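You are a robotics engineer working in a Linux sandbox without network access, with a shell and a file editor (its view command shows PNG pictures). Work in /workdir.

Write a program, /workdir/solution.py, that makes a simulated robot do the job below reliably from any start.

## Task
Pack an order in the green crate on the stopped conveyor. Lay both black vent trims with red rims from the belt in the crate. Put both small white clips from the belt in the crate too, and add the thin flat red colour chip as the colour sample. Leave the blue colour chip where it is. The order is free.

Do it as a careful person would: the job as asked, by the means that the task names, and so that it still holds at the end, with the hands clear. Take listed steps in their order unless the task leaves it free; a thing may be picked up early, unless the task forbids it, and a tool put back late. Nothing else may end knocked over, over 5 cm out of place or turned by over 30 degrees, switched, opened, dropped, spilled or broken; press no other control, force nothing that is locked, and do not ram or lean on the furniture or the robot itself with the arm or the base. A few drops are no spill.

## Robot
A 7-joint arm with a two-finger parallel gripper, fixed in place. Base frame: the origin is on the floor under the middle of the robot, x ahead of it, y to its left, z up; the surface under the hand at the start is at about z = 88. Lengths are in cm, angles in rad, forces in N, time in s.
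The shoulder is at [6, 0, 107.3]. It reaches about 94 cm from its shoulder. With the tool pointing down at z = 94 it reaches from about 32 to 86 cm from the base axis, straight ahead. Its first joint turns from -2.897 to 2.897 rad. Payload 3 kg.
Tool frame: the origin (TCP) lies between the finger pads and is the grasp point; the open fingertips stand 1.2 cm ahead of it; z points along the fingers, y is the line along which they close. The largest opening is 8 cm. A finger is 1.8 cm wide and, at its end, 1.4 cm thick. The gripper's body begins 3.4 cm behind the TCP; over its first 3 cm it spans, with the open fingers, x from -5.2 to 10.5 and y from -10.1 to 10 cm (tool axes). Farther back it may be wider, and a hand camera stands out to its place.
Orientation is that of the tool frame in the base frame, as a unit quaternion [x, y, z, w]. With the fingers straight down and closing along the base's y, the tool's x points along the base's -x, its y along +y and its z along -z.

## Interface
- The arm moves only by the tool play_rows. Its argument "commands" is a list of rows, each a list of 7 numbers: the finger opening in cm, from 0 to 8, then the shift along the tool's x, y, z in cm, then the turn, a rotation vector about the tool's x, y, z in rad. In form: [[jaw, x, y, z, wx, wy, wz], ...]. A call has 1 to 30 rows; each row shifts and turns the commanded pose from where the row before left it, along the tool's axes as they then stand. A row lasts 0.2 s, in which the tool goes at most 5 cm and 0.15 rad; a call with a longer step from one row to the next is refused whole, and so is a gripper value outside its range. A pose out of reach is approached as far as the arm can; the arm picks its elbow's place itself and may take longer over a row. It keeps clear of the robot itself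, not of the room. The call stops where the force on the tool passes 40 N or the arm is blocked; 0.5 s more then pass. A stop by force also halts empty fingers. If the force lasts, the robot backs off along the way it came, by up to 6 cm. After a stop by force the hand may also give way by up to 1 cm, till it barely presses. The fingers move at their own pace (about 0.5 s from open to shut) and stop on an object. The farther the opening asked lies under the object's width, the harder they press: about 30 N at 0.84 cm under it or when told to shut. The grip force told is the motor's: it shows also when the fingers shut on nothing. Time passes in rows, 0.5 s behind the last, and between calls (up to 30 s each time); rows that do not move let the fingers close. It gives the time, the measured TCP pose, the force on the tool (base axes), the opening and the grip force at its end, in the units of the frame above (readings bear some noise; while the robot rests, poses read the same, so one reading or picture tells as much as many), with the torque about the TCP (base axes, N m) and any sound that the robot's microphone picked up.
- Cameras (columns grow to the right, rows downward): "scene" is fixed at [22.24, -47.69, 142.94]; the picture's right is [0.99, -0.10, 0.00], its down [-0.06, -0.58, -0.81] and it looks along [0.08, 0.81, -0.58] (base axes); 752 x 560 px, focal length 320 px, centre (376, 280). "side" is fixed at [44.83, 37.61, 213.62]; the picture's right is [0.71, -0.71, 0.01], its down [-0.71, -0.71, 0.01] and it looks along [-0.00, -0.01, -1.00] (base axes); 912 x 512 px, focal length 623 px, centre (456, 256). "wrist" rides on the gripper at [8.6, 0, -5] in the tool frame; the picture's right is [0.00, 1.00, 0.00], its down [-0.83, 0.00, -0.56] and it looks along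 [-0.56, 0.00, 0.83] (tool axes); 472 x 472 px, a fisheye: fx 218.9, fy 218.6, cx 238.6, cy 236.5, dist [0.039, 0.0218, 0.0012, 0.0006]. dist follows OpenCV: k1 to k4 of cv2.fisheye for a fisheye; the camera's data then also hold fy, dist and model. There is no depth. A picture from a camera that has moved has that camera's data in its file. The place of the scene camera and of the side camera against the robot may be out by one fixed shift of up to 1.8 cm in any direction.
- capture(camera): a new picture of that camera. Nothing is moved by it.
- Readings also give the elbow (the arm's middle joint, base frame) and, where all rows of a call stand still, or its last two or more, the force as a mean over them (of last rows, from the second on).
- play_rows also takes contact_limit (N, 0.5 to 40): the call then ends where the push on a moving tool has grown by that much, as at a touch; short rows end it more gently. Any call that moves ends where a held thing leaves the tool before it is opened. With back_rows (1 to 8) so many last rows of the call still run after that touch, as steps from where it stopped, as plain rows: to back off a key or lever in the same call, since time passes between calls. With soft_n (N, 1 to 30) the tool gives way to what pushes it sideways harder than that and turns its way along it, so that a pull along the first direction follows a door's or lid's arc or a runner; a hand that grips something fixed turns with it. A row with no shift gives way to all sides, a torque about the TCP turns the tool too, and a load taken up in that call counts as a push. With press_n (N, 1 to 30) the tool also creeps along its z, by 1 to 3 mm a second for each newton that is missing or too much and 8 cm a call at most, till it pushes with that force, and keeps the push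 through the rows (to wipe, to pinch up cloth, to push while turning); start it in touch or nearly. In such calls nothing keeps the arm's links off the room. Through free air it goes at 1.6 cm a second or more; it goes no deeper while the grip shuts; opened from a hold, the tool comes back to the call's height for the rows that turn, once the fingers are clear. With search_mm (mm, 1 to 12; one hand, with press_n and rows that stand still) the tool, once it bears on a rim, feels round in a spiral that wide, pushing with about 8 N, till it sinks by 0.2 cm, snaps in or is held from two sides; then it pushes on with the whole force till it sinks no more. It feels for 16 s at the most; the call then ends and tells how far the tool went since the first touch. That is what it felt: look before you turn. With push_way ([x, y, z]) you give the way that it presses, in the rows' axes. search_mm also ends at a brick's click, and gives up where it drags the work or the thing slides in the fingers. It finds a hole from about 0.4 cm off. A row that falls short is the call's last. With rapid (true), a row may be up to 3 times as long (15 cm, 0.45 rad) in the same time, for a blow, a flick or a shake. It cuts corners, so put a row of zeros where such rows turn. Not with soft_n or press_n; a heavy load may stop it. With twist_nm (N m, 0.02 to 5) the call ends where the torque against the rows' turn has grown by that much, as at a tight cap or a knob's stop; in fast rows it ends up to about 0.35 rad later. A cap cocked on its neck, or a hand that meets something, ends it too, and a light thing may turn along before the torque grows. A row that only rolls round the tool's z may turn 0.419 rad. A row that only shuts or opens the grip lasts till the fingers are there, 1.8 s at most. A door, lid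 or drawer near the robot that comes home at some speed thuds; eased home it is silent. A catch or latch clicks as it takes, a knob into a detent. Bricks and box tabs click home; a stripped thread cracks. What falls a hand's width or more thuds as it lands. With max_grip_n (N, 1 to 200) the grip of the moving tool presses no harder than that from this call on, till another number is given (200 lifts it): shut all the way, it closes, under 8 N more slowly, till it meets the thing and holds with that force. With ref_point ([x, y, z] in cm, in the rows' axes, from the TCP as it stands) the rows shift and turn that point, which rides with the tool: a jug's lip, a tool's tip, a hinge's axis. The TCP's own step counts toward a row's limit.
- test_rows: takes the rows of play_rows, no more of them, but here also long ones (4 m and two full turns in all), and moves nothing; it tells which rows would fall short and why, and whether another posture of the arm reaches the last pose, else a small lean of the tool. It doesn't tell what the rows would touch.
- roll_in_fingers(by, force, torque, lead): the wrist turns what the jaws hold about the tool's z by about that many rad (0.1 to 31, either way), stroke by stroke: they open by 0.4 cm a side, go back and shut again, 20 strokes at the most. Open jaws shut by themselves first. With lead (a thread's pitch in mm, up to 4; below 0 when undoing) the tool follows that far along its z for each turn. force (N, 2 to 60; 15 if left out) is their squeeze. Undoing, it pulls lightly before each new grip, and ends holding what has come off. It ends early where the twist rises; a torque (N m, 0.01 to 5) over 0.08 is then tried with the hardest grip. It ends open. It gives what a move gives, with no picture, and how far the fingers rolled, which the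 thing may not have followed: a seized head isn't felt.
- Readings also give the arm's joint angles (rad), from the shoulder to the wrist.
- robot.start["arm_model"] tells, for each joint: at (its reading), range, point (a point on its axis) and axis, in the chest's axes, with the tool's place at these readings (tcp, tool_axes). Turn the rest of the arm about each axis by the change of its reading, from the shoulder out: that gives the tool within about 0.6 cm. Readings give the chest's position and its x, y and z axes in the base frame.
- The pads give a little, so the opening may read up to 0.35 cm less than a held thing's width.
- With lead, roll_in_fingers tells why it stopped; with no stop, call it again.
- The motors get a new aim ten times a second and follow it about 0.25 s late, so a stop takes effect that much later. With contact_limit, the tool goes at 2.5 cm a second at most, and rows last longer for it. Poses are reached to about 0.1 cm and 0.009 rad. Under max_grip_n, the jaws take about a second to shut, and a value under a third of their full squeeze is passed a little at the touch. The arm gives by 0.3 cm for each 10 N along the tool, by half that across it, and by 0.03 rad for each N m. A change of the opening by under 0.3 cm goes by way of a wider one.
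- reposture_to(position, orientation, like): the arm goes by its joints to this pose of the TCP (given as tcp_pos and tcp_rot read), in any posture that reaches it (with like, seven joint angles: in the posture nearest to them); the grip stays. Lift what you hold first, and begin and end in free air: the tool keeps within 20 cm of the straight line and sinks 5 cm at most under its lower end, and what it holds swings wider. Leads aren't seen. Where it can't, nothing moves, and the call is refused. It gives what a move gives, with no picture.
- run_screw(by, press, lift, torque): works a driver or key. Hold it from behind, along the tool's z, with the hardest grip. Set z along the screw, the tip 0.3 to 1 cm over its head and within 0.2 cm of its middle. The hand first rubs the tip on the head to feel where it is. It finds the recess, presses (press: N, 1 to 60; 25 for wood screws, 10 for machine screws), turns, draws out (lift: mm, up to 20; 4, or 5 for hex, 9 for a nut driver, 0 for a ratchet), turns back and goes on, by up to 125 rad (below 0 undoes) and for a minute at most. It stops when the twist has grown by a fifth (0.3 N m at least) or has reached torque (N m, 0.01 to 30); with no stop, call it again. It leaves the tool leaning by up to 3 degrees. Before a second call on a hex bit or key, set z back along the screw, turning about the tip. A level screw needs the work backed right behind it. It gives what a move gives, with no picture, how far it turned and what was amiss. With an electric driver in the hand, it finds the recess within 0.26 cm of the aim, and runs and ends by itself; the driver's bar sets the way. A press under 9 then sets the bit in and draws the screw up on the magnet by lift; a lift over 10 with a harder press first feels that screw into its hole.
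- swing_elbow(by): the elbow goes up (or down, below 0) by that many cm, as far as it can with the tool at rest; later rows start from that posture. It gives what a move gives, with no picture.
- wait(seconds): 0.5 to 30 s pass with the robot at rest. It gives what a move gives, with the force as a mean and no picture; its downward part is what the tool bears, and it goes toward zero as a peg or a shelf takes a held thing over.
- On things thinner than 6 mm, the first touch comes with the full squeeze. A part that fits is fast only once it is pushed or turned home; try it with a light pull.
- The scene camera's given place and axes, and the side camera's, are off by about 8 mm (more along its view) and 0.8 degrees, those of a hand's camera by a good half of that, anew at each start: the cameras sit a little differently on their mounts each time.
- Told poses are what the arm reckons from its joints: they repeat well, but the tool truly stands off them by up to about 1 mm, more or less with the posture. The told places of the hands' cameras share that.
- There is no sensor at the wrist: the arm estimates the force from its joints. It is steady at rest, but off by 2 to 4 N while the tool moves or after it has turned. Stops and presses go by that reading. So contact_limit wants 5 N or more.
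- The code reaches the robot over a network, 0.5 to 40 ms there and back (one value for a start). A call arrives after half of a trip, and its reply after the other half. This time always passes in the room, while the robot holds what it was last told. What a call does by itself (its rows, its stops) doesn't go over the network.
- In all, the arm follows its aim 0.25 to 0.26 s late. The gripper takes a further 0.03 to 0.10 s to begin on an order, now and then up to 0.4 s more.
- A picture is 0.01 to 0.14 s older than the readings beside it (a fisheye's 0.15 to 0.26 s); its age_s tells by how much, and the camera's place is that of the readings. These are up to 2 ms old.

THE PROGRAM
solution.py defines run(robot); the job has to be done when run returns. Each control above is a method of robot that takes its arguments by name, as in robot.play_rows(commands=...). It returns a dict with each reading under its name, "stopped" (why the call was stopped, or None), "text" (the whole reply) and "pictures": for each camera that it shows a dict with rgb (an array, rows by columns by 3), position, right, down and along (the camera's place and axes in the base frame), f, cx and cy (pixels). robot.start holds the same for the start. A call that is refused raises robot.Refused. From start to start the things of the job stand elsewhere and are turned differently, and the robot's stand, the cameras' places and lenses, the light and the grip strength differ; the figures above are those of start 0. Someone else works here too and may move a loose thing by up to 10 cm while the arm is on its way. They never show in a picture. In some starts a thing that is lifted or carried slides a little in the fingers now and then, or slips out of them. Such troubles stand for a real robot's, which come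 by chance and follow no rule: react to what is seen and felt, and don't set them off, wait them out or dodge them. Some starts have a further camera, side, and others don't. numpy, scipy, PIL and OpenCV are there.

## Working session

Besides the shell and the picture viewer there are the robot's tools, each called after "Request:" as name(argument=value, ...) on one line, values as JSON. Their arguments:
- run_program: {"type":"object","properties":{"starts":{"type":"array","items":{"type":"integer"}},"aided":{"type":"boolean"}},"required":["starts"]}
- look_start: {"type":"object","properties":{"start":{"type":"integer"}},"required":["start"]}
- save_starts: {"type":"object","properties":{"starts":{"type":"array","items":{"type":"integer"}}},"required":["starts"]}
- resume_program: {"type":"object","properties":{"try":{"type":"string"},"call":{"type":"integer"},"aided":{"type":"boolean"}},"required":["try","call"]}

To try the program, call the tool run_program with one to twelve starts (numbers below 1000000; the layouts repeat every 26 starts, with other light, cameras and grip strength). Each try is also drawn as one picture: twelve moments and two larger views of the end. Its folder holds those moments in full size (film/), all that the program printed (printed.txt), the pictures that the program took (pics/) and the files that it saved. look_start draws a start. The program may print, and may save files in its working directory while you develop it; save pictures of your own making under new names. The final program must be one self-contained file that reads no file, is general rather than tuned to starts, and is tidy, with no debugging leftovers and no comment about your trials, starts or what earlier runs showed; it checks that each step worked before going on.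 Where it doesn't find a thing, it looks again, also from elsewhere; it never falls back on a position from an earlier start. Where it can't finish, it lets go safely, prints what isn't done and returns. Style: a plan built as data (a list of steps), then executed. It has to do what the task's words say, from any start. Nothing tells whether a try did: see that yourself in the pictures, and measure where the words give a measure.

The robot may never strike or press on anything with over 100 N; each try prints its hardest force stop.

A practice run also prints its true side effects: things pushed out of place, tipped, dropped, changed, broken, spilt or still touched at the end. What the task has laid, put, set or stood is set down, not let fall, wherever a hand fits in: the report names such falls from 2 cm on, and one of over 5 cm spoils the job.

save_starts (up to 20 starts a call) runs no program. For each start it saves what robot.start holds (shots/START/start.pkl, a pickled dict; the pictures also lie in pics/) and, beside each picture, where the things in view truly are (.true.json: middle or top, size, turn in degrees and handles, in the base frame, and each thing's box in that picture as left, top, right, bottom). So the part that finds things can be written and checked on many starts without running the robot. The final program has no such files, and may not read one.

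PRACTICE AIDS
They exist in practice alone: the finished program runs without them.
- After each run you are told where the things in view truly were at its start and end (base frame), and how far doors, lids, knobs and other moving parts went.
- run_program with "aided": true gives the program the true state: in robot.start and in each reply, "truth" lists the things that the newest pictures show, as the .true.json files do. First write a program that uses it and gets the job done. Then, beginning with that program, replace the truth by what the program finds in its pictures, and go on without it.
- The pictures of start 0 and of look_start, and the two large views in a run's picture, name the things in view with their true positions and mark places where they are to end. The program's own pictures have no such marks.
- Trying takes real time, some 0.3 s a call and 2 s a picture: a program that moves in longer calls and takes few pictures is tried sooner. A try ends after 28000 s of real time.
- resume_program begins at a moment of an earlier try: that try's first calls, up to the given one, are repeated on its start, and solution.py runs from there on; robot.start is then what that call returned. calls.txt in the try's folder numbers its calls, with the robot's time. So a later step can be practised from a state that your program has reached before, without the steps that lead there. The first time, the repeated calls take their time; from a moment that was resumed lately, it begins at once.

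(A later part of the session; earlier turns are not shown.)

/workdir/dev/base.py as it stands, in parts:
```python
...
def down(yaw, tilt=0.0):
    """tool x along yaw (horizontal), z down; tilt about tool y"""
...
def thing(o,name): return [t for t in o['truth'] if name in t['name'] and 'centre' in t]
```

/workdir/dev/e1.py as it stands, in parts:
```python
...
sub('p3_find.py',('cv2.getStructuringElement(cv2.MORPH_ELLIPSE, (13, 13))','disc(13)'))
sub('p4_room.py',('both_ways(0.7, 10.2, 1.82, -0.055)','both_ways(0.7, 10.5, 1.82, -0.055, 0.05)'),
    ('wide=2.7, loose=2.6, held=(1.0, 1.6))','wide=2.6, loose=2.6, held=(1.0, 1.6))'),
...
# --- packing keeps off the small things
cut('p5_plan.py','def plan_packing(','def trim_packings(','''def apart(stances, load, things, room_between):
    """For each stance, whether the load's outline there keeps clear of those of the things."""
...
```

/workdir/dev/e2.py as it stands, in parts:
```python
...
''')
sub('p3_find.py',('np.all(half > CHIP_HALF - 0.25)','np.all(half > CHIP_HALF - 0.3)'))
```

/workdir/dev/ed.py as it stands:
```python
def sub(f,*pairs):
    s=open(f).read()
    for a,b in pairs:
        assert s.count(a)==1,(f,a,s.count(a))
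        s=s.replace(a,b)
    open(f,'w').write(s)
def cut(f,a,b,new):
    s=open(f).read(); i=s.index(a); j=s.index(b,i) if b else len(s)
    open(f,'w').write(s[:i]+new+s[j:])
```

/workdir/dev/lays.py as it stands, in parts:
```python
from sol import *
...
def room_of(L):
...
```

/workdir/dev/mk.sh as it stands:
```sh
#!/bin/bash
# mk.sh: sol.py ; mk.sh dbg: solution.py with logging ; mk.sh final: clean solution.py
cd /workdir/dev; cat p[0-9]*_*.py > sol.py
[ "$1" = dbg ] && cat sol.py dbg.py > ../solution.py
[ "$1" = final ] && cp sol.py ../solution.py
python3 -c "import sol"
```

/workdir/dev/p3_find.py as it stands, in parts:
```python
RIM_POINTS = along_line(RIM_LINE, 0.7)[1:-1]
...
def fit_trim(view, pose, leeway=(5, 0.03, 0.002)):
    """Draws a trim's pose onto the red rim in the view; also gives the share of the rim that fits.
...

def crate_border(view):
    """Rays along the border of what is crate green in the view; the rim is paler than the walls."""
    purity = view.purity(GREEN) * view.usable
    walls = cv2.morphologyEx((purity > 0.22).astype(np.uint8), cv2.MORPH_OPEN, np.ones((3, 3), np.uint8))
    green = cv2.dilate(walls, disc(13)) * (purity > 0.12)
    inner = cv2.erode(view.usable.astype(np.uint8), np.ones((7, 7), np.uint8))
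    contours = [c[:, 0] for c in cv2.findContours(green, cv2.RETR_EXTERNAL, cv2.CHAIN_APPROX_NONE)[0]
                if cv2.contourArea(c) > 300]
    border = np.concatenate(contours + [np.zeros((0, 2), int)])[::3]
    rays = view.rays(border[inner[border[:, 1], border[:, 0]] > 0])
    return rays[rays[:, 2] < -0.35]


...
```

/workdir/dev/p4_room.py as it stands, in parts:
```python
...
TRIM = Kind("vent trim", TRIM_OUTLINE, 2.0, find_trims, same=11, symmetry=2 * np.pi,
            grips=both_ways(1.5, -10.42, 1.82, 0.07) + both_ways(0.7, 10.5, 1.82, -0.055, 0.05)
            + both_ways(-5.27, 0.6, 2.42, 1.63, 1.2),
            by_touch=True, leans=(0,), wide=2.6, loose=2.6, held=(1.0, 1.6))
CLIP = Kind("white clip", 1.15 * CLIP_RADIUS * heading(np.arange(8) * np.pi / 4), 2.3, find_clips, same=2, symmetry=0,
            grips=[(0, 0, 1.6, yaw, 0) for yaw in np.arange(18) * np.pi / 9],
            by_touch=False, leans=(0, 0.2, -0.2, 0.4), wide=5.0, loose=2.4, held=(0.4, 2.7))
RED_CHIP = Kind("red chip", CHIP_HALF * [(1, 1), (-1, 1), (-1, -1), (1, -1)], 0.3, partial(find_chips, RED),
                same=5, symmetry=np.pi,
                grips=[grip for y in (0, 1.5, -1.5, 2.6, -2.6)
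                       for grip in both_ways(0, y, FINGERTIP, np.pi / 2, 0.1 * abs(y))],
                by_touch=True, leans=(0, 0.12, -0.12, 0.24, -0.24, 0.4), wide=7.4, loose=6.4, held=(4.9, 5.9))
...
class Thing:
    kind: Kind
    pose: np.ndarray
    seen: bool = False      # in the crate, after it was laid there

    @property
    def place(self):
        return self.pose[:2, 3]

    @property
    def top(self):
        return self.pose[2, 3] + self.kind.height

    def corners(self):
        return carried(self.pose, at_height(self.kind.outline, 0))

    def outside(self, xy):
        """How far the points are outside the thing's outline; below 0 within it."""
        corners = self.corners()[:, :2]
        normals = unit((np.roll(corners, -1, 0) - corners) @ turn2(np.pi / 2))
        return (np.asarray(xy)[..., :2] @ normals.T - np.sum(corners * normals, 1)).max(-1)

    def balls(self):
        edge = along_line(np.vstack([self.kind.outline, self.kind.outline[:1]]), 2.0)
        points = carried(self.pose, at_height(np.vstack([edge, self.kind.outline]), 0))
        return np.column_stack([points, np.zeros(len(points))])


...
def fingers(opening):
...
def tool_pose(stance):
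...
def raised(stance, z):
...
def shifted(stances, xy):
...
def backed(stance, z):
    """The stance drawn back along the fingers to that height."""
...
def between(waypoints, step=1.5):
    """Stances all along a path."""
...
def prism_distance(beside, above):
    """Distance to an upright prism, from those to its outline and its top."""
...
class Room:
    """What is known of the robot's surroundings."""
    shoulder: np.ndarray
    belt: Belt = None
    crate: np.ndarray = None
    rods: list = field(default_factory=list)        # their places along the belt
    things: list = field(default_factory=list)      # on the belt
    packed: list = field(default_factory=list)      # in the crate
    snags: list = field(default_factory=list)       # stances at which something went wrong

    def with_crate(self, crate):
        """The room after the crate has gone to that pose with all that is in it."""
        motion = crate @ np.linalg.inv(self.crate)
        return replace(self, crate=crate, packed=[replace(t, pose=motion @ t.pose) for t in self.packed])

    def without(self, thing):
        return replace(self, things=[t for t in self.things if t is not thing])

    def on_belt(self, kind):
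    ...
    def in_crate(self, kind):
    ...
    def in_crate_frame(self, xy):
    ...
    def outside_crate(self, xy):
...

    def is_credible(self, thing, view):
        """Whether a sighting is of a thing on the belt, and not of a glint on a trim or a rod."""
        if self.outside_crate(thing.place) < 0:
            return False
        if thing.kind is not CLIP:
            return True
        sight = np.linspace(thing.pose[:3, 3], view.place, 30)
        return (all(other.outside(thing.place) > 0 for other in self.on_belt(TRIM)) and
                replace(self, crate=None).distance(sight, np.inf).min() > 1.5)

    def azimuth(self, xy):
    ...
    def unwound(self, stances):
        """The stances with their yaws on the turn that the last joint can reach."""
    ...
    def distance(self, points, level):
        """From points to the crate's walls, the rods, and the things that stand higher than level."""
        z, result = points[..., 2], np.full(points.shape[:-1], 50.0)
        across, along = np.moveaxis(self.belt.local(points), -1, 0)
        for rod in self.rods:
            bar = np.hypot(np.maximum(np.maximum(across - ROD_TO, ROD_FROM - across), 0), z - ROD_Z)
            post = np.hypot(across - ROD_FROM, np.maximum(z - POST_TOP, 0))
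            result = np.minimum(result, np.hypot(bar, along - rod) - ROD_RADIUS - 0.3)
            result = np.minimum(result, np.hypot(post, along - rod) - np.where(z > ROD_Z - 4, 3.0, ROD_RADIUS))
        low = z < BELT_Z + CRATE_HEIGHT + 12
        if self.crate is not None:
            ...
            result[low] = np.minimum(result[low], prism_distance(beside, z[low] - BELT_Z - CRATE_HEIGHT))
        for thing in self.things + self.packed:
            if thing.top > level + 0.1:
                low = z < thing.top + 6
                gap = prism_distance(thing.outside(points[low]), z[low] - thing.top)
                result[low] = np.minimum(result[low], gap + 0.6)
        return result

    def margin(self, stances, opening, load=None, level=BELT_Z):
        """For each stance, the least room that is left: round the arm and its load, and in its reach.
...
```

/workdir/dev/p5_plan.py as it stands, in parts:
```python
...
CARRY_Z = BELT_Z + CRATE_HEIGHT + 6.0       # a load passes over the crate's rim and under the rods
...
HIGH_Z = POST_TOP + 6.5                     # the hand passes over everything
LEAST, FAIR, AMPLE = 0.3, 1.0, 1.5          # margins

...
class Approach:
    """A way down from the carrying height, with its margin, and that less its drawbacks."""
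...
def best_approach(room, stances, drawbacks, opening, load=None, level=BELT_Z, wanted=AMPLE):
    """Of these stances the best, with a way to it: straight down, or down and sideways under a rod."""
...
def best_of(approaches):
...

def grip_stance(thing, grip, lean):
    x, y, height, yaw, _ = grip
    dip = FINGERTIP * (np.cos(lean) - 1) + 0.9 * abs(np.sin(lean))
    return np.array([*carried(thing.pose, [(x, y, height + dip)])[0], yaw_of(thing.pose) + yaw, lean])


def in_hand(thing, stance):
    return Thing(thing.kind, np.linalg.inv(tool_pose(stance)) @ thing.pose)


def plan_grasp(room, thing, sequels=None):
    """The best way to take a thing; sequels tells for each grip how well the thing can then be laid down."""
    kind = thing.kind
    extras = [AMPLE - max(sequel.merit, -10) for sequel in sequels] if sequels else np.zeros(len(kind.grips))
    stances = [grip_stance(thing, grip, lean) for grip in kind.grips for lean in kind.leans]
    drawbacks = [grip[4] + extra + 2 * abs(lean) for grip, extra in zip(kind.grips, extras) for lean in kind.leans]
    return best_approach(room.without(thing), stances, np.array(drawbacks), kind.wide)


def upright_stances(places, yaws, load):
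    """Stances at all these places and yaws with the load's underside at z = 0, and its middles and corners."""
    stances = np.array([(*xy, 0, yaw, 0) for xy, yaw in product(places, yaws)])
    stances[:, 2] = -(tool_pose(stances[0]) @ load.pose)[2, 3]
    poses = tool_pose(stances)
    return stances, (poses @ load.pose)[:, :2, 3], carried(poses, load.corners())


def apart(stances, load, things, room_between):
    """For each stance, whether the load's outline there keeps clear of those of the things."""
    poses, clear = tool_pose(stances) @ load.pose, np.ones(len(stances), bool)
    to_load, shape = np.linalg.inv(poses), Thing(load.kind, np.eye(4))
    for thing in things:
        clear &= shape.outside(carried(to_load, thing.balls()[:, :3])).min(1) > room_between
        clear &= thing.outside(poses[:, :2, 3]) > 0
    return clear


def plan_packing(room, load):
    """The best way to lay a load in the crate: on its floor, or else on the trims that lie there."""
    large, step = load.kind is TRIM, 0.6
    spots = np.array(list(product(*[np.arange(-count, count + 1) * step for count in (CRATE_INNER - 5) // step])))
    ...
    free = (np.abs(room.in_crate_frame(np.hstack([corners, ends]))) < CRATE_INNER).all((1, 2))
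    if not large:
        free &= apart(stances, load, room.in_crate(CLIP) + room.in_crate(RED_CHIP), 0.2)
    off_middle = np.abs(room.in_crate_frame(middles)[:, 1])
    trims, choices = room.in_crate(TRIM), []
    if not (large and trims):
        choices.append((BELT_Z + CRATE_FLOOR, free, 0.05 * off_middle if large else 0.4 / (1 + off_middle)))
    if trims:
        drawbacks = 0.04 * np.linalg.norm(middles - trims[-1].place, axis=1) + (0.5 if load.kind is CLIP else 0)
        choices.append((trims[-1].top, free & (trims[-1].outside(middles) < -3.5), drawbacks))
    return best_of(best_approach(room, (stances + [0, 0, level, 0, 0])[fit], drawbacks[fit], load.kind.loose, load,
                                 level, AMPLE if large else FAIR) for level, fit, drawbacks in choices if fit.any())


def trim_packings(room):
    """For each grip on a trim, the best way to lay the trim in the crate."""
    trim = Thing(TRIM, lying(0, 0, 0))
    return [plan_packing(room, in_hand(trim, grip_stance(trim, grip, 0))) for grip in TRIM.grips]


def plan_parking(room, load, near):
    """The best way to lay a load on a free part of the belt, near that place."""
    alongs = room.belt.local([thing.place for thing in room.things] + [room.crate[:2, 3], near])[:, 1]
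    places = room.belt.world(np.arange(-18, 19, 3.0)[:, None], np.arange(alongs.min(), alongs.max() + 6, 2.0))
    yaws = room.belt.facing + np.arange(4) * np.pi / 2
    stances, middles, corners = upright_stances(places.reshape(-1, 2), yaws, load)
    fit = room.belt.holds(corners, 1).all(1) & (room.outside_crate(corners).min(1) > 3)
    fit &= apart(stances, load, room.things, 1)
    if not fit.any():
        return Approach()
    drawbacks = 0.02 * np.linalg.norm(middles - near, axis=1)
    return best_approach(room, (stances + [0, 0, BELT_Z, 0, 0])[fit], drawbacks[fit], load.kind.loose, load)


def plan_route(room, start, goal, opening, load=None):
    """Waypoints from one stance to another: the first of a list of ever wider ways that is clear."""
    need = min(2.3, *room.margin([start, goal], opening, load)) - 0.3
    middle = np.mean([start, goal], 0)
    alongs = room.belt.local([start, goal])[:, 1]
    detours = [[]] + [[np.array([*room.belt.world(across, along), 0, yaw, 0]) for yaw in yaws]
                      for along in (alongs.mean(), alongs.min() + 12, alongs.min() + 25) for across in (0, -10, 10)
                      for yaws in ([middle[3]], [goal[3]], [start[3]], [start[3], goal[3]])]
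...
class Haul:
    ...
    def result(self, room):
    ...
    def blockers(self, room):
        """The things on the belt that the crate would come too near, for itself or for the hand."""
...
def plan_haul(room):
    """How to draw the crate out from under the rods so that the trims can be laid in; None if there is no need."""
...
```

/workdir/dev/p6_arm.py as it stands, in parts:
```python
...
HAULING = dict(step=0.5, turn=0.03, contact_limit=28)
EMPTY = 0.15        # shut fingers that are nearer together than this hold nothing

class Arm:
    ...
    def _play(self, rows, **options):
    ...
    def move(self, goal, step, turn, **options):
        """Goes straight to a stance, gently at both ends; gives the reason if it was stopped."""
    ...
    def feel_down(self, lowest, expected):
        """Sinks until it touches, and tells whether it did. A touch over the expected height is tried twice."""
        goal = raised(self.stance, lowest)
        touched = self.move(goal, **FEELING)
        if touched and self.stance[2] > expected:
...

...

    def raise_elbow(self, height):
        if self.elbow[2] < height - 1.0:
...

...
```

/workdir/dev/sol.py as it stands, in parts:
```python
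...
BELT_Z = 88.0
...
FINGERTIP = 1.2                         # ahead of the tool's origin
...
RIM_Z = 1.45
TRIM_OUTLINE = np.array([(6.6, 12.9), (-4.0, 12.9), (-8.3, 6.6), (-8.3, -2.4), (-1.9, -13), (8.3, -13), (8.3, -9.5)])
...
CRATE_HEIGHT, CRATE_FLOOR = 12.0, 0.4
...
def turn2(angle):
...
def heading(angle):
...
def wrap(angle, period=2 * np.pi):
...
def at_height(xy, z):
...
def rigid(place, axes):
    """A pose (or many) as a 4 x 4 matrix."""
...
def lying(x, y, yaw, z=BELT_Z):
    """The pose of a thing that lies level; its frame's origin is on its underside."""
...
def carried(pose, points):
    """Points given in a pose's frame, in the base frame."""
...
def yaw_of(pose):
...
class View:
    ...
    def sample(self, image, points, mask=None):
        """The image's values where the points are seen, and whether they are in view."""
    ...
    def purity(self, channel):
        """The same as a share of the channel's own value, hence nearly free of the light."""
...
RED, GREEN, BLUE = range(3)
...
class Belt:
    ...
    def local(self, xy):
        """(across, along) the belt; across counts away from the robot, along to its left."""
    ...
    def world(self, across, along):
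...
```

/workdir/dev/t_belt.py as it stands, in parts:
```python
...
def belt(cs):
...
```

```bash
cd /workdir/dev; mkdir -p bak2; cp p*.py dbg.py bak2/
cat > e3.py <<'E'
from ed import *
# ---- finding
sub('p3_find.py',('''def crate_border(view):''','''def find_leaning_trims(view, near):
    """The poses of the trims near that pose, the best seen first; they may lie on other things or lean on a wall."""
    red = np.clip(view.purity(RED) * 4 - 0.8, 0, 1) * view.lit
    red = cv2.GaussianBlur(red, (0, 0), 2) - cv2.GaussianBlur(red, (0, 0), 7)
    places = at_height(near[:2, 3] + list(product(np.arange(-13, 13.1, 1.0), repeat=2)), BELT_Z)
    slopes = [(0, 0, 0.3), (0, 0, 2.4)] + list(product((0.25, 0.55), np.arange(8) * np.pi / 4, [0.3]))
    rim, guesses = at_height(RIM_POINTS[::2], RIM_Z), []
    for (tilt, way, rise), yaw in product(slopes, yaw_of(near) + np.linspace(-0.9, 0.9, 13)):
        axes = (Rotation.from_rotvec([0, 0, yaw]) * Rotation.from_rotvec(at_height(tilt * heading(way), 0))).as_matrix()
        poses = rigid(places + [0, 0, rise - np.min(TRIM_OUTLINE @ axes[2, :2])], axes)
        scores = view.sample(red, carried(poses, rim))[0].mean(1)
        guesses.append((scores.max(), poses[scores.argmax()]))
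    fits = [fit_trim(view, pose, leeway=(5, 2, 0.15)) for _, pose in sorted(guesses, key=lambda g: -g[0])[:16]]
    return [pose for pose, share in sorted(fits, key=lambda fit: -fit[1]) if share > 0.5]


def crate_border(view):'''))
# ---- room
sub('p4_room.py',
('''    seen: bool = False      # in the crate, after it was laid there
''','''    seen: bool = False      # in the crate, after it was laid there
    tries: int = 0          # to pick it up again after a fall
'''),
('''    @property
    def top(self):
        return self.pose[2, 3] + self.kind.height
''','''    @property
    def level(self):
        return self.corners()[:, 2].min()

    @property
    def top(self):
        return self.corners()[:, 2].max() + self.kind.height
'''),
('''    def balls(self):''','''    def coincides(self, other):
        if self.kind is TRIM:
            return np.linalg.norm(self.corners() - other.corners(), axis=1).mean() < 1.2
        return np.linalg.norm(self.place - other.place) < 1.5

    def balls(self):'''),
('''    snags: list''','''    fallen: list = field(default_factory=list)      # slipped from the fingers, and not onto the bare belt
    falls: list = field(default_factory=list)       # where the thing in hand has come down, in the crate's frame
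    snags: list'''),
('''        return replace(self, things=[t for t in self.things if t is not thing])
''','''        return replace(self, things=[t for t in self.things if t is not thing],
                       fallen=[t for t in self.fallen if t is not thing])

    def everything(self):
        return self.things + self.packed + self.fallen
'''),
('''    def is_credible(self, thing, view):
        """Whether a sighting is of a thing on the belt, and not of a glint on a trim or a rod."""
        if self.outside_crate(thing.place) < 0:
            return False
        if thing.kind is not CLIP:
            return True
        sight = np.linspace(thing.pose[:3, 3], view.place, 30)
        return (all(other.outside(thing.place) > 0 for other in self.on_belt(TRIM)) and
                replace(self, crate=None).distance(sight, np.inf).min() > 1.5)
''','''    def level_at(self, xy):
        """The height at which a small thing would lie there: on a trim, on the crate's floor or on the belt."""
        tops = [thing.top for thing in self.everything() if thing.kind is TRIM and thing.outside(xy) < -0.5]
        return max(tops, default=BELT_Z + CRATE_FLOOR * (self.outside_crate(xy) < 0))

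    def is_credible(self, thing, view):
        """Whether a thing would be borne at the height at which it is sighted, and is not a glint on a rod."""
        if thing.kind is TRIM:
            return self.outside_crate(thing.place) > 0
        sight = np.linspace(thing.pose[:3, 3], view.place, 30)
        return (abs(self.level_at(thing.place) - thing.level) < 0.1 and
                (thing.kind is not CLIP or replace(self, crate=None).distance(sight, np.inf).min() > 1.5))

    def find_again(self, thing, view):
        """The pose in which the view shows a thing that was laid down or has fallen; None if it doesn't."""
        if thing.kind is TRIM:
            sightings = [Thing(TRIM, pose) for pose in find_leaning_trims(view, thing.pose)]
        else:
            levels = {BELT_Z, BELT_Z + CRATE_FLOOR} | {t.top for t in self.everything() if t.kind is TRIM}
            sightings = [Thing(thing.kind, pose) for z in levels for pose in thing.kind.find(view, self.belt, z)]
            sightings = sorted([sighting for sighting in sightings if self.is_credible(sighting, view)],
                               key=lambda sighting: np.linalg.norm(sighting.place - thing.place))
        others = [other for other in self.everything() if other.kind is thing.kind and other is not thing]
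        return next((sighting.pose for sighting in sightings if not any(map(sighting.coincides, others))), None)
'''),
('''        for thing in self.things + self.packed:
            if thing.top > level + 0.1:
                low = z < thing.top + 6
                gap = prism_distance(thing.outside(points[low]), z[low] - thing.top)
''','''        for thing in self.everything():
            top = thing.top
            if top > level + 0.1:
                low = z < top + 6
                gap = prism_distance(thing.outside(points[low]), z[low] - top)
'''))
# ---- planning
cut('p5_plan.py','def grip_stance','def upright_stances','''def grip_stance(thing, grip, lean):
    """The stance for a grip; the tool leans by that much against the thing, which may itself lie aslant."""
    x, y, height, yaw, _ = grip
    dip = FINGERTIP * (np.cos(lean) - 1) + 0.9 * abs(np.sin(lean))
    ahead = thing.pose[:3, :2] @ heading(yaw)
    return np.array([*carried(thing.pose, [(x, y, height + dip)])[0], np.arctan2(ahead[1], ahead[0]),
                     lean + np.arcsin(ahead[2])])


def in_hand(thing, stance):
    """The thing posed in the tool's frame; the fingers set a trim square to themselves."""
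    pose = np.linalg.inv(tool_pose(stance)) @ thing.pose
    if thing.kind is TRIM:
        pose = rigid([0, 0, 0], Rotation.from_rotvec(np.cross(pose[:3, 2], [0, 0, -1])).as_matrix()) @ pose
    return Thing(thing.kind, pose)


def plan_grasp(room, thing, sequels=None):
    """The best way to take a thing; sequels tells for each grip how well the thing can then be laid down."""
    kind, stances, drawbacks = thing.kind, [], []
    extras = [AMPLE - max(sequel.merit, -2) for sequel in sequels] if sequels else np.zeros(len(kind.grips))
    for (grip, extra), lean in product(zip(kind.grips, extras), kind.leans):
        cant = abs(thing.pose[2, :2] @ heading(grip[3] + np.pi / 2))
        if cant < 0.3:
            stances.append(grip_stance(thing, grip, lean))
            drawbacks.append(grip[4] + extra + 2 * abs(lean) + 3 * cant)
    if not stances:
        return Approach()
    return best_approach(room.without(thing), stances, np.array(drawbacks), kind.wide, level=thing.level)


def plan_drag(room, thing):
    """The way for the open fingers down onto a flat thing in the crate, and with it to where it can be taken."""
    room, yaw = room.without(thing), yaw_of(thing.pose)
    skew = wrap(yaw_of(room.crate) + np.pi / 2 - yaw, np.pi)
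    goals = [Thing(thing.kind, lying(x, y, yaw + skew, thing.level))
             for x, y, _ in carried(room.crate, [(-3.9, 0, 0), (3.9, 0, 0)])]
    goal = max(goals, key=lambda goal: plan_grasp(room, goal).merit - 0.1 * np.linalg.norm(goal.place - thing.place))
    stroke = np.array([*(goal.place - thing.place), 0, np.clip(2 * skew, -0.3, 0.3), 0])    # it turns half as far
    stances = room.unwound([grip_stance(thing, (x, y, thing.kind.height + FINGERTIP, turn, 0), 0)
                            for x, y, turn in product(range(-7, 8), range(-7, 8), np.arange(24) * np.pi / 12)])
    bearing = -thing.outside(carried(tool_pose(stances), fingers(8)[[0, 3], :3]))
    stances = stances[bearing.max(1) > 0.3]
    drawbacks = (np.maximum(FAIR - room.margin(stances + stroke, 8, level=thing.level), 0) +
                 0.1 * np.maximum(5 - bearing[bearing.max(1) > 0.3], 0).sum(1))
    approach = best_approach(room, stances, drawbacks, 8, level=thing.level, wanted=FAIR)
    return replace(approach, path=[*approach.path, approach.path[-1] + stroke])


''')
cut('p5_plan.py','''    if not large:
        free &= apart''','def plan_parking','''    if not large:
        free &= apart(stances, load, room.in_crate(CLIP) + room.in_crate(RED_CHIP), 0.2)
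    in_the_way = room.in_crate(CLIP) if large else trim_berths(room) if load.kind is CLIP else []
    drawbacks = 1.5 * ~apart(stances, load, in_the_way, 0.3 if large else 0.9)
    for fall in room.falls:
        drawbacks += 0.15 * np.maximum(7 - np.linalg.norm(room.in_crate_frame(middles) - fall, axis=1), 0)
    off_middle = np.abs(room.in_crate_frame(middles)[:, 1])
    trims, choices = room.in_crate(TRIM), []
    if not (large and trims):
        choices.append((BELT_Z + CRATE_FLOOR, free, 0.05 * off_middle if large else 0.4 / (1 + off_middle)))
    if trims:
        extras = 0.04 * np.linalg.norm(middles - trims[-1].place, axis=1) + (0.5 if load.kind is CLIP else 0)
        choices.append((trims[-1].top, free & (trims[-1].outside(middles) < -3.5), extras))
    best = best_of(best_approach(room, (stances + [0, 0, level, 0, 0])[fit], (drawbacks + extras)[fit],
                                 load.kind.loose, load, level, AMPLE if large else FAIR)
                   for level, fit, extras in choices if fit.any())
    return by_the_middle(room, best, load) if best.path and not (large or trims) else best


def by_the_middle(room, approach, load):
    """The same end, reached by going down nearer the crate's middle; by a wall, the hand can pick nothing up."""
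    end = approach.path[-1]
    for share in (0.85, 0.7, 0.55, 0.4, 0.25):
        low = raised(shifted(end, share * (room.crate[:2, 3] - end[:2])), end[2] + LEEWAY)
        path = [raised(low, CARRY_Z), low, raised(end, low[2]), end]
        if room.margin(between(path), load.kind.loose, load).min() > min(approach.margin, FAIR) - 0.1:
            return replace(approach, path=path)
    return approach


def held_trims():
    trim = Thing(TRIM, lying(0, 0, 0))
    return [in_hand(trim, grip_stance(trim, grip, 0)) for grip in TRIM.grips]


def trim_packings(room):
    """For each grip on a trim, the best way to lay the trim in the crate."""
    return [plan_packing(room, load) for load in held_trims()]


def trim_berths(room):
    """A trim as it would lie in the crate, either way round: the part of the floor to be kept free."""
    if room.in_crate(TRIM):
        return []
    packings = zip(trim_packings(replace(room, falls=[])), held_trims(), TRIM.grips)
    best, load, _ = max(packings, key=lambda packing: packing[0].merit - packing[2][4])
    return [Thing(TRIM, tool_pose(end) @ load.pose @ lying(0, 0, turn, 0))
            for end in best.path[-1:] for turn in (0, np.pi)]


''')
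sub('p5_plan.py',('''LEAST, FAIR, AMPLE''','''LEEWAY = 2.8                                # from this far over its place, a load is lowered by feel
LEAST, FAIR, AMPLE'''))
sub('p6_arm.py',('''        goal = raised(self.stance, lowest)
''','''        goal = backed(self.stance, lowest)
'''),
('''EMPTY = 0.15''','''DRAGGING = dict(step=0.4, turn=0.02, press_n=10)
EMPTY = 0.15'''),
('''    def raise_elbow(''','''    def drag(self, stroke):
        """Presses on what the fingertips touch, and takes it along."""
        self._play([[self.opening, 0, 0, 0, 0, 0, 0]] * 3, press_n=DRAGGING["press_n"])
        self.move(self.stance + stroke, **DRAGGING)

    def raise_elbow('''))
E
python3 e3.py; ./mk.sh
cat > t_plan.py <<'E'
from lays import *
import time,sys
np.set_printoptions(precision=1,suppress=True,linewidth=200)
from multiprocessing import Pool
def one(L):
    room=room_of(L); t0=time.time(); h=plan_haul(room); txt=f'L{L} '
    if h:
        for b in h.blockers(room):
            g=plan_grasp(room,b); load=in_hand(b,g.path[-1]); room=room.without(b); p=plan_parking(h.result(room),load,b.place)
            if not p.path: txt+='PARK NONE '; continue
            n=Thing(b.kind,tool_pose(p.path[-1])@load.pose); room.things.append(n); txt+=f'PARK {b.kind.name[:4]} '
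        room=h.result(room); txt+=f'haul {h.length:.0f}'
    pickle.dump(room.crate,open(f'/tmp/crate{L}.pkl','wb'))
    f=lambda v:'(%.0f,%.0f)'%tuple(room.in_crate_frame(v))
    for kind in (CLIP,CLIP,RED_CHIP,TRIM,TRIM):
        th=min(room.on_belt(kind),key=lambda t:room.outside_crate(t.place))
        g=plan_grasp(room,th,trim_packings(room) if kind is TRIM else None); room=room.without(th); load=in_hand(th,g.path[-1]*[1,1,1,1,1])
        p=plan_packing(room,load)
        if not p.path: txt+=' NONE'; continue
        r=plan_route(room,g.path[0],p.path[0],2,load); r=r.path if r.margin>0 else None
        room.packed.append(Thing(kind,tool_pose(p.path[-1])@load.pose))
        txt+=f' |{min(g.margin,2):.1f}{"L" if abs(g.path[0][4])>.01 else ""}{"LONG" if g.path[-1][2]>90.3 else ""} {p.margin:.1f}{"!%.1f"%p.merit if p.merit<0.3 else ""}'+f(room.packed[-1].place)+('v'+f(p.path[0]) if kind is not TRIM else '')+(f' r{len(r) if r else "X"}' if not r or len(r)>2 else '')
    return txt+f' {time.time()-t0:.0f}s'
if __name__=='__main__':
  with Pool(2) as P:
    for t in P.imap(one,[int(a) for a in sys.argv[1:]] or range(26)): print(t,flush=True)
E
nproc; timeout 570 python3 t_plan.py
```

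```text
2
L0  |2.0 1.3(-12,-2)v(-2,-0) |2.0 0.9(-12,2)v(-2,0) |2.0L 1.1(2,7)v(0,1) |2.0 0.8(3,4) |2.0 1.6(4,3) 13s
L1  |1.6 1.5(-11,2)v(-2,0) |2.0 0.9(-12,-2)v(-2,-0) |2.0 1.1(5,-7)v(1,-1) |2.0 1.0(4,-5) |2.0 1.6(4,-3) 13s
L2  |2.0 1.3(12,2)v(7,1) |2.0 0.9(11,-2)v(7,-1) |2.0 1.0(5,-7)v(5,-7) |2.0 0.3!0.3(-3,-0) |2.0 1.6(-4,-0) 13s
L3  |1.7 1.3(12,-2)v(2,-0) |2.0 0.9(12,2)v(2,0) |1.4L 1.5(-5,8)v(-1,1) |2.0 1.0(-3,5) |2.0 1.4(-4,2) 12s
L4 PARK vent haul 10 |2.0 1.5(11,2)v(3,1) |2.0 0.9(12,-2)v(4,-1) |1.5 1.5(7,-7)v(4,-4) |2.0 1.5(-4,3) |2.0 1.6(-4,3) 14s
L5  |1.9 1.3(-12,-2)v(-2,-0) |2.0 0.9(-12,2)v(-2,0) |2.0 1.1(5,7)v(1,1) |1.8 1.1(4,4) |2.0 1.6(4,3) 12s
L6 PARK vent haul 14 |2.0 1.5(-11,2)v(-3,1) |1.7 0.9(-11,-2)v(-3,-1) |1.3 1.1(2,-7)v(1,-5) |2.0 0.3!0.3(5,-0) |2.0 1.6(4,0) 17s
L7  |2.0 1.3(12,2)v(2,0) |2.0 0.5!0.2(11,-2)v(2,-0) |2.0 1.1(7,7)v(1,1) |2.0 0.9(-3,4) |2.0 1.6(-4,-0) 15s
L8 PARK vent haul 18 |2.0 1.1(11,2)v(12,5) |2.0 1.1!-0.5(1,7)v(1,3) |2.0 1.1(-5,7)v(-2,3) |2.0 0.3!0.2(-5,-2) |2.0 1.6(-4,-3) 14s
L9  |2.0 1.5(11,2)v(5,1) |1.8 0.9(11,-2)v(7,-1) |2.0 1.1(1,7)v(1,4) |2.0 1.0(-3,5) |2.0 1.6(-4,3) 14s
L10 haul 12 |2.0 1.5(11,-2)v(3,-1) |2.0 0.9(11,2)v(3,1) |1.1 1.1(7,-5)v(4,-4) |2.0 0.8(-3,-2) |2.0 1.4(-4,-2) 19s
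L11  |2.0 1.0(-11,-2)v(-2,-0) |2.0 1.1!-0.5(1,-7)v(0,-1) |2.0 1.1(7,7)v(1,1) |2.0 0.8(4,4) |2.0 1.4(4,3) 12s
L12 haul 13 |2.0 1.3(12,-2)v(4,-1) |2.0 0.9(11,2)v(3,1) |2.0 1.1(7,-7)v(3,-3) |2.0 1.0(-4,3) |2.0 1.6(-4,-0) 18s
L13  |2.0 1.5(-11,-2)v(-2,-0) |2.0 0.9(-11,2)v(-2,0) |2.0 1.1(2,7)v(0,1) |2.0 0.8(3,4) |2.0 1.4(4,3) 13s
L14  |2.0 1.3(-12,2)v(-2,0) |1.5 0.9(-11,-2)v(-2,-0) |2.0 1.1(-7,-7)v(-1,-1) |2.0 0.9(3,-4) |2.0 1.6(4,0) 13s
L15 PARK vent haul 16 |1.9 1.5(-11,2)v(-3,1) |2.0 0.9(-11,-2)v(-3,-1) |2.0 1.1(-7,7)v(-2,2) |2.0 0.4(4,-2) |2.0 1.6(4,0) 15s
L16  |2.0 1.5(-11,2)v(-2,0) |2.0 0.9(-12,-2)v(-2,-0) |2.0 1.1(-7,7)v(-1,1) |1.9 1.0(4,-3) |2.0 1.6(4,0) 12s
L17 PARK vent haul 13 |2.0 1.5(-11,-2)v(-3,-1) |2.0L 1.1(-9,2)v(-4,1) |2.0 1.1(-5,-7)v(-2,-3) |2.0 0.9(4,-4) |2.0 0.4!0.3(5,-1) 18s
L18 haul 9 |2.0 1.3(-12,-2)v(-4,-1) |2.0 0.9(-11,2)v(-3,1) |2.0 1.1(1,7)v(0,5) |2.0 0.5(3,4) |2.0 1.6(4,3) 18s
L19  |1.8 1.5(-11,-2)v(-11,-2) |2.0 0.9(-12,2)v(-7,1) |1.2 1.1(-7,7)v(-5,4) |2.0 1.0(3,-2) |2.0 1.6(4,2) 22s
L20 PARK vent haul 16 |0.8 1.3(-12,2)v(-4,1) |2.0 0.9(-11,-2)v(-3,-1) |0.2 1.1(-7,7)v(-3,3) |2.0 0.4(3,-2) |2.0 1.6(4,0) 14s
L21  |2.0 1.3(12,2)v(2,0) |2.0 0.9(11,-2)v(2,-0) |2.0 1.1(7,-7)v(1,-1) |2.0 1.5(-4,3) |2.0 1.6(-4,-0) 12s
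L22 haul 12 |2.0 1.5(11,2)v(3,1) |2.0 0.9(11,-2)v(3,-1) |1.9 1.1(0,-7)v(0,-7) |2.0 0.5(-3,-4) |2.0 1.4(-4,-3) 18s
L23  |2.0 1.5(11,2)v(2,0) |2.0 0.9(11,-2)v(2,-0) |2.0 1.1(2,-7)v(0,-1) |2.0 0.3!0.3(-5,-0) |2.0 1.6(-4,-0) 16s
L24  |2.0 1.3(-12,-2)v(-2,-0) |2.0 0.9(-11,2)v(-2,0) |2.0 1.1(-7,-7)v(-1,-1) |2.0 0.7(4,3) |2.0 1.6(4,3) 11s
L25  |1.6 1.3(12,-2)v(2,-0) |2.0 0.9(11,2)v(2,0) |2.0 1.1(5,-7)v(1,-1) |2.0 1.2(-4,4) |2.0 1.6(-4,-0) 10s
```

```bash
cd /workdir/dev; cat > t_dbg.py <<'E'
from lays import *
import sys
np.set_printoptions(precision=2,suppress=True,linewidth=200)
for L in (7,8,11,17):
    room=room_of(L); room.crate=pickle.load(open(f'/tmp/crate{L}.pkl','rb'))
    print('L',L,'rod x_c',room.in_crate_frame(room.belt.world(room.belt.local(room.crate[:2,3])[0],room.rods[0])),'skew',np.degrees(wrap(yaw_of(room.crate)-room.belt.facing-np.pi/2,np.pi)))
    for k in range(2):
        th=min(room.on_belt(CLIP),key=lambda t:room.outside_crate(t.place))
        g=plan_grasp(room,th); room=room.without(th); load=in_hand(th,g.path[-1])
        b=trim_berths(room); p=plan_packing(room,load); room.packed.append(Thing(CLIP,tool_pose(p.path[-1])@load.pose))
        print('  berth',room.in_crate_frame(b[0].place),np.degrees(wrap(yaw_of(b[0].pose)-yaw_of(room.crate))).round(),'clip',room.in_crate_frame(room.packed[-1].place),p.margin.round(2),p.merit.round(2))
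E
python3 t_dbg.py
```

```text
L 7 rod x_c [ -4.88 -10.95] skew -66.0
  berth [-3.83 -0.23] 90.0 clip [12.   1.8] 1.32 0.86
  berth [-3.83 -0.23] 90.0 clip [11.4 -1.8] 0.54 0.24
L 8 rod x_c [-1.05 -9.95] skew -83.99999999999999
  berth [-3.83 -0.83] 90.0 clip [11.4  1.8] 1.11 0.71
  berth [-3.83 -0.83] 90.0 clip [4.8 7.2] 1.12 -0.55
L 11 rod x_c [ 4.72 22.19] skew -78.00000000000003
  berth [3.83 0.23] -90.0 clip [-11.4  -1.8] 1.03 0.78
  berth [3.83 0.83] -90.0 clip [ 1.2 -7.2] 1.12 -0.55
L 17 rod x_c [9.82 1.91] skew -11.000000000000004
  berth [3.83 0.23] -90.0 clip [-11.4  -1.8] 1.52 0.86
  berth [3.83 0.83] -90.0 clip [-9.25  1.84] 1.08 0.86
```

```bash
cd /workdir/dev; cat > e4.py <<'E'
from ed import *
sub('p5_plan.py',
('''    if not large:
        free &= apart(stances, load, room.in_crate(CLIP) + room.in_crate(RED_CHIP), 0.2)
''','''    if large:
        room = replace(room, packed=room.in_crate(CLIP) + room.in_crate(TRIM))      # it may lie on the thin chip
    else:
        free &= apart(stances, load, room.in_crate(CLIP) + room.in_crate(RED_CHIP), 0.2)
'''),
('''    drawbacks = 0.02 * np.linalg.norm(middles - near, axis=1)
''','''    drawbacks = 0.02 * np.linalg.norm(middles - near, axis=1) + 0.6 * ~apart(stances, load, room.things, 3.5)
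'''))
E
python3 e4.py; ./mk.sh; timeout 570 python3 t_plan.py 0 2 4 6 8 11 15 17 18 20 22 23
```

```text
L0  |2.0 1.3(-12,-2)v(-2,-0) |2.0 0.9(-12,2)v(-2,0) |2.0L 1.1(2,7)v(0,1) |2.0 1.5(4,0) |2.0 1.6(4,0) 17s
L2  |2.0 1.3(12,2)v(7,1) |2.0 0.9(11,-2)v(7,-1) |2.0 1.0(5,-7)v(5,-7) |2.0 1.5(-4,-0) |2.0 1.6(-4,-0) 17s
L4 PARK vent haul 10 |2.0 1.5(11,2)v(3,1) |2.0 0.9(12,-2)v(4,-1) |1.5 1.5(7,-7)v(4,-4) |2.0 1.5(-4,-1) |2.0 1.6(-4,-1) 16s
L6 PARK vent haul 14 |2.0 1.5(-11,2)v(-3,1) |1.7 0.9(-11,-2)v(-3,-1) |1.3 1.1(2,-7)v(1,-5) |2.0 1.3(4,-0) |2.0 1.6(4,0) 19s
L8 PARK vent haul 18 |2.0 1.1(11,2)v(12,5) |2.0 1.1!-0.5(1,7)v(1,3) |2.0 1.1(-5,7)v(-2,3) |2.0 1.5(-4,-3) |2.0 1.6(-4,-3) 18s
L11  |2.0 1.0(-11,-2)v(-2,-0) |2.0 1.1!-0.5(1,-7)v(0,-1) |2.0 1.1(7,7)v(1,1) |2.0 1.2(4,3) |2.0 1.4(4,3) 14s
L15 PARK vent haul 16 |1.9 1.5(-11,2)v(-3,1) |2.0 0.9(-11,-2)v(-3,-1) |2.0 1.1(-7,7)v(-2,2) |2.0 1.5(4,0) |2.0 1.6(4,0) 17s
L17 PARK vent haul 13 |2.0 1.5(-11,-2)v(-3,-1) |2.0L 1.1(-9,2)v(-4,1) |2.0 1.1(-5,-7)v(-2,-3) |2.0 1.2(4,-3) |2.0 0.4(5,-1) 19s
L18 haul 9 |2.0 1.3(-12,-2)v(-4,-1) |2.0 0.9(-11,2)v(-3,1) |2.0 1.1(1,7)v(0,5) |2.0 1.5(4,0) |2.0 1.6(4,0) 24s
L20 PARK vent haul 16 |0.8 1.3(-12,2)v(-4,1) |2.0 0.9(-11,-2)v(-3,-1) |0.2 1.1(-7,7)v(-3,3) |2.0 1.5(4,0) |2.0 1.6(4,0) 20s
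L22 haul 12 |2.0 1.5(11,2)v(3,1) |2.0 0.9(11,-2)v(3,-1) |1.9 1.1(0,-7)v(0,-7) |2.0 1.5(-4,-1) |2.0 1.4(-4,-1) 20s
L23  |2.0 1.5(11,2)v(2,0) |2.0 0.9(11,-2)v(2,-0) |2.0 1.1(2,-7)v(0,-1) |2.0 1.5(-4,-1) |2.0 1.6(-4,-1) 19s
```

```bash
cd /workdir/dev; cat > e4.py <<'E'
from ed import *
sub('p5_plan.py',
('''    poses, clear = tool_pose(stances) @ load.pose, np.ones(len(stances), bool)
    to_load, shape = np.linalg.inv(poses), Thing(load.kind, np.eye(4))
    for thing in things:
        clear &= shape.outside(carried(to_load, thing.balls()[:, :3])).min(1) > room_between
''','''    poses, clear = tool_pose(stances) @ load.pose, np.ones(len(stances), bool)
    axes, shape = np.moveaxis(turn2(yaw_of(poses)), -1, 0), Thing(load.kind, np.eye(4))
    for thing in things:
        clear &= shape.outside((thing.balls()[:, :2] - poses[:, None, :2, 3]) @ axes).min(1) > room_between
'''))
E
python3 e4.py; ./mk.sh; cat > t_dbg.py <<'E'
from lays import *
np.set_printoptions(precision=2,suppress=True,linewidth=200)
for L in range(26):
    room=room_of(L); r2=replace(room,crate=pickle.load(open(f'/tmp/crate{L}.pkl','rb')))
    for t in room.things:
        if t.kind is TRIM: continue
        m=plan_grasp(room,t).margin
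        if m<1.3 or L==20: print(L,t.kind.name,room.belt.local(t.place),'now %.2f'%m,'hauled %.2f'%plan_grasp(r2,t).margin,'no trims %.2f'%plan_grasp(replace(r2,things=[x for x in r2.things if x.kind is not TRIM]),t).margin, [room.belt.local(x.place) for x in room.on_belt(TRIM)])
E
python3 t_dbg.py; python3 t_plan.py 17 20
```

```text
6 red chip [-5.95  7.1 ] now 1.26 hauled 1.26 no trims 1.26 [array([ 0.15, 22.8 ]), array([ -6.75, -13.8 ])]
10 red chip [15.88 -6.43] now 1.05 hauled 1.05 no trims 4.60 [array([ 8.74, 16.4 ]), array([-1.44, -5.94])]
19 red chip [-1.37  0.49] now 1.24 hauled 1.24 no trims 2.90 [array([ 4.99, 19.02]), array([ -1.73, -13.86])]
20 red chip [8.35 1.9 ] now 2.90 hauled 2.90 no trims 2.90 [array([ 3.65, 22.8 ]), array([ -6.65, -14.9 ])]
20 white clip [ 0.65 -0.4 ] now 1.87 hauled 1.87 no trims 1.87 [array([ 3.65, 22.8 ]), array([ -6.65, -14.9 ])]
20 white clip [-5.75 34.6 ] now 3.60 hauled 3.60 no trims 5.00 [array([ 3.65, 22.8 ]), array([ -6.65, -14.9 ])]
L17 PARK vent haul 13 |2.0 1.5(-11,-2)v(-3,-1) |2.0L 0.9(-12,2)v(-4,1) |2.0 1.1(-7,7)v(-4,4) |2.0 1.5(4,1) |2.0 1.6(4,1) 17s
L20 PARK vent haul 16 |0.8 1.3(-12,2)v(-4,1) |2.0 0.9(-11,-2)v(-3,-1) |0.2 1.1(-7,7)v(-3,3) |2.0 1.5(4,0) |2.0 1.6(4,0) 18s
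```

```bash
cd /workdir/dev; cat > e4.py <<'E'
from ed import *
sub('p5_plan.py',
('''    drawbacks = 0.02 * np.linalg.norm(middles - near, axis=1) + 0.6 * ~apart(stances, load, room.things, 3.5)
''','''    small = room.on_belt(CLIP) + room.on_belt(RED_CHIP)
    drawbacks = 0.02 * np.linalg.norm(middles - near, axis=1) + 1.5 * ~apart(stances, load, small, 3)
'''),
('''np.arange(alongs.min(), alongs.max() + 6, 2.0))''','''np.arange(alongs.min(), alongs.max() + 16, 2.0))'''))
E
python3 e4.py; ./mk.sh; sed -i "s|txt+=f'PARK {b.kind.name\[:4\]} '|txt+=f'PARK {b.kind.name[:4]} m{p.margin:.1f} {room.belt.local(n.place)} '|" t_plan.py; python3 t_plan.py 4 6 8 15 17 20 | cut -c1-200
```

```text
L4 PARK vent m3.2 [ -4.5 -16.9] haul 10 |2.0 1.5(11,2)v(3,1) |2.0 0.9(12,-2)v(4,-1) |1.5 1.5(7,-7)v(4,-4) |2.0 1.5(-4,-1) |2.0 1.6(-4,-1) 15s
L6 PARK vent m4.1 [ -4.5 -12.6] haul 14 |2.0 1.5(-11,2)v(-3,1) |1.7 0.9(-11,-2)v(-3,-1) |1.3 1.1(2,-7)v(1,-5) |2.0 1.3(4,-0) |2.0 1.6(4,0) 19s
L8 PARK vent m3.8 [ -4.5 -14.4] haul 18 |2.0 1.1(11,2)v(12,5) |2.0 1.1!-0.5(1,7)v(1,3) |2.0 1.1(-5,7)v(-2,3) |2.0 1.5(-4,-3) |2.0 1.6(-4,-3) 17s
L15 PARK vent m2.0 [ 1.5 -3.9] haul 16 |1.9 1.5(-11,2)v(-3,1) |2.0 0.9(-11,-2)v(-3,-1) |2.0 1.1(-7,7)v(-2,2) |2.0 1.5(4,0) |2.0 1.6(4,0) 15s
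L17 PARK vent m1.1 [-4.5 -5.7] haul 13 |2.0 1.5(-11,-2)v(-3,-1) |2.0L 0.9(-12,2)v(-4,1) |2.0 1.1(-7,7)v(-4,4) |2.0 1.5(4,1) |2.0 1.6(4,1) 18s
L20 PARK vent m4.1 [-4.5 47.2] haul 16 |1.9 1.5(-11,-2)v(-3,-1) |2.0 0.9(-11,2)v(-3,1) |2.0 1.0(-3,7)v(-3,7) |2.0 1.5(4,1) |2.0 1.6(4,1) 17s
```

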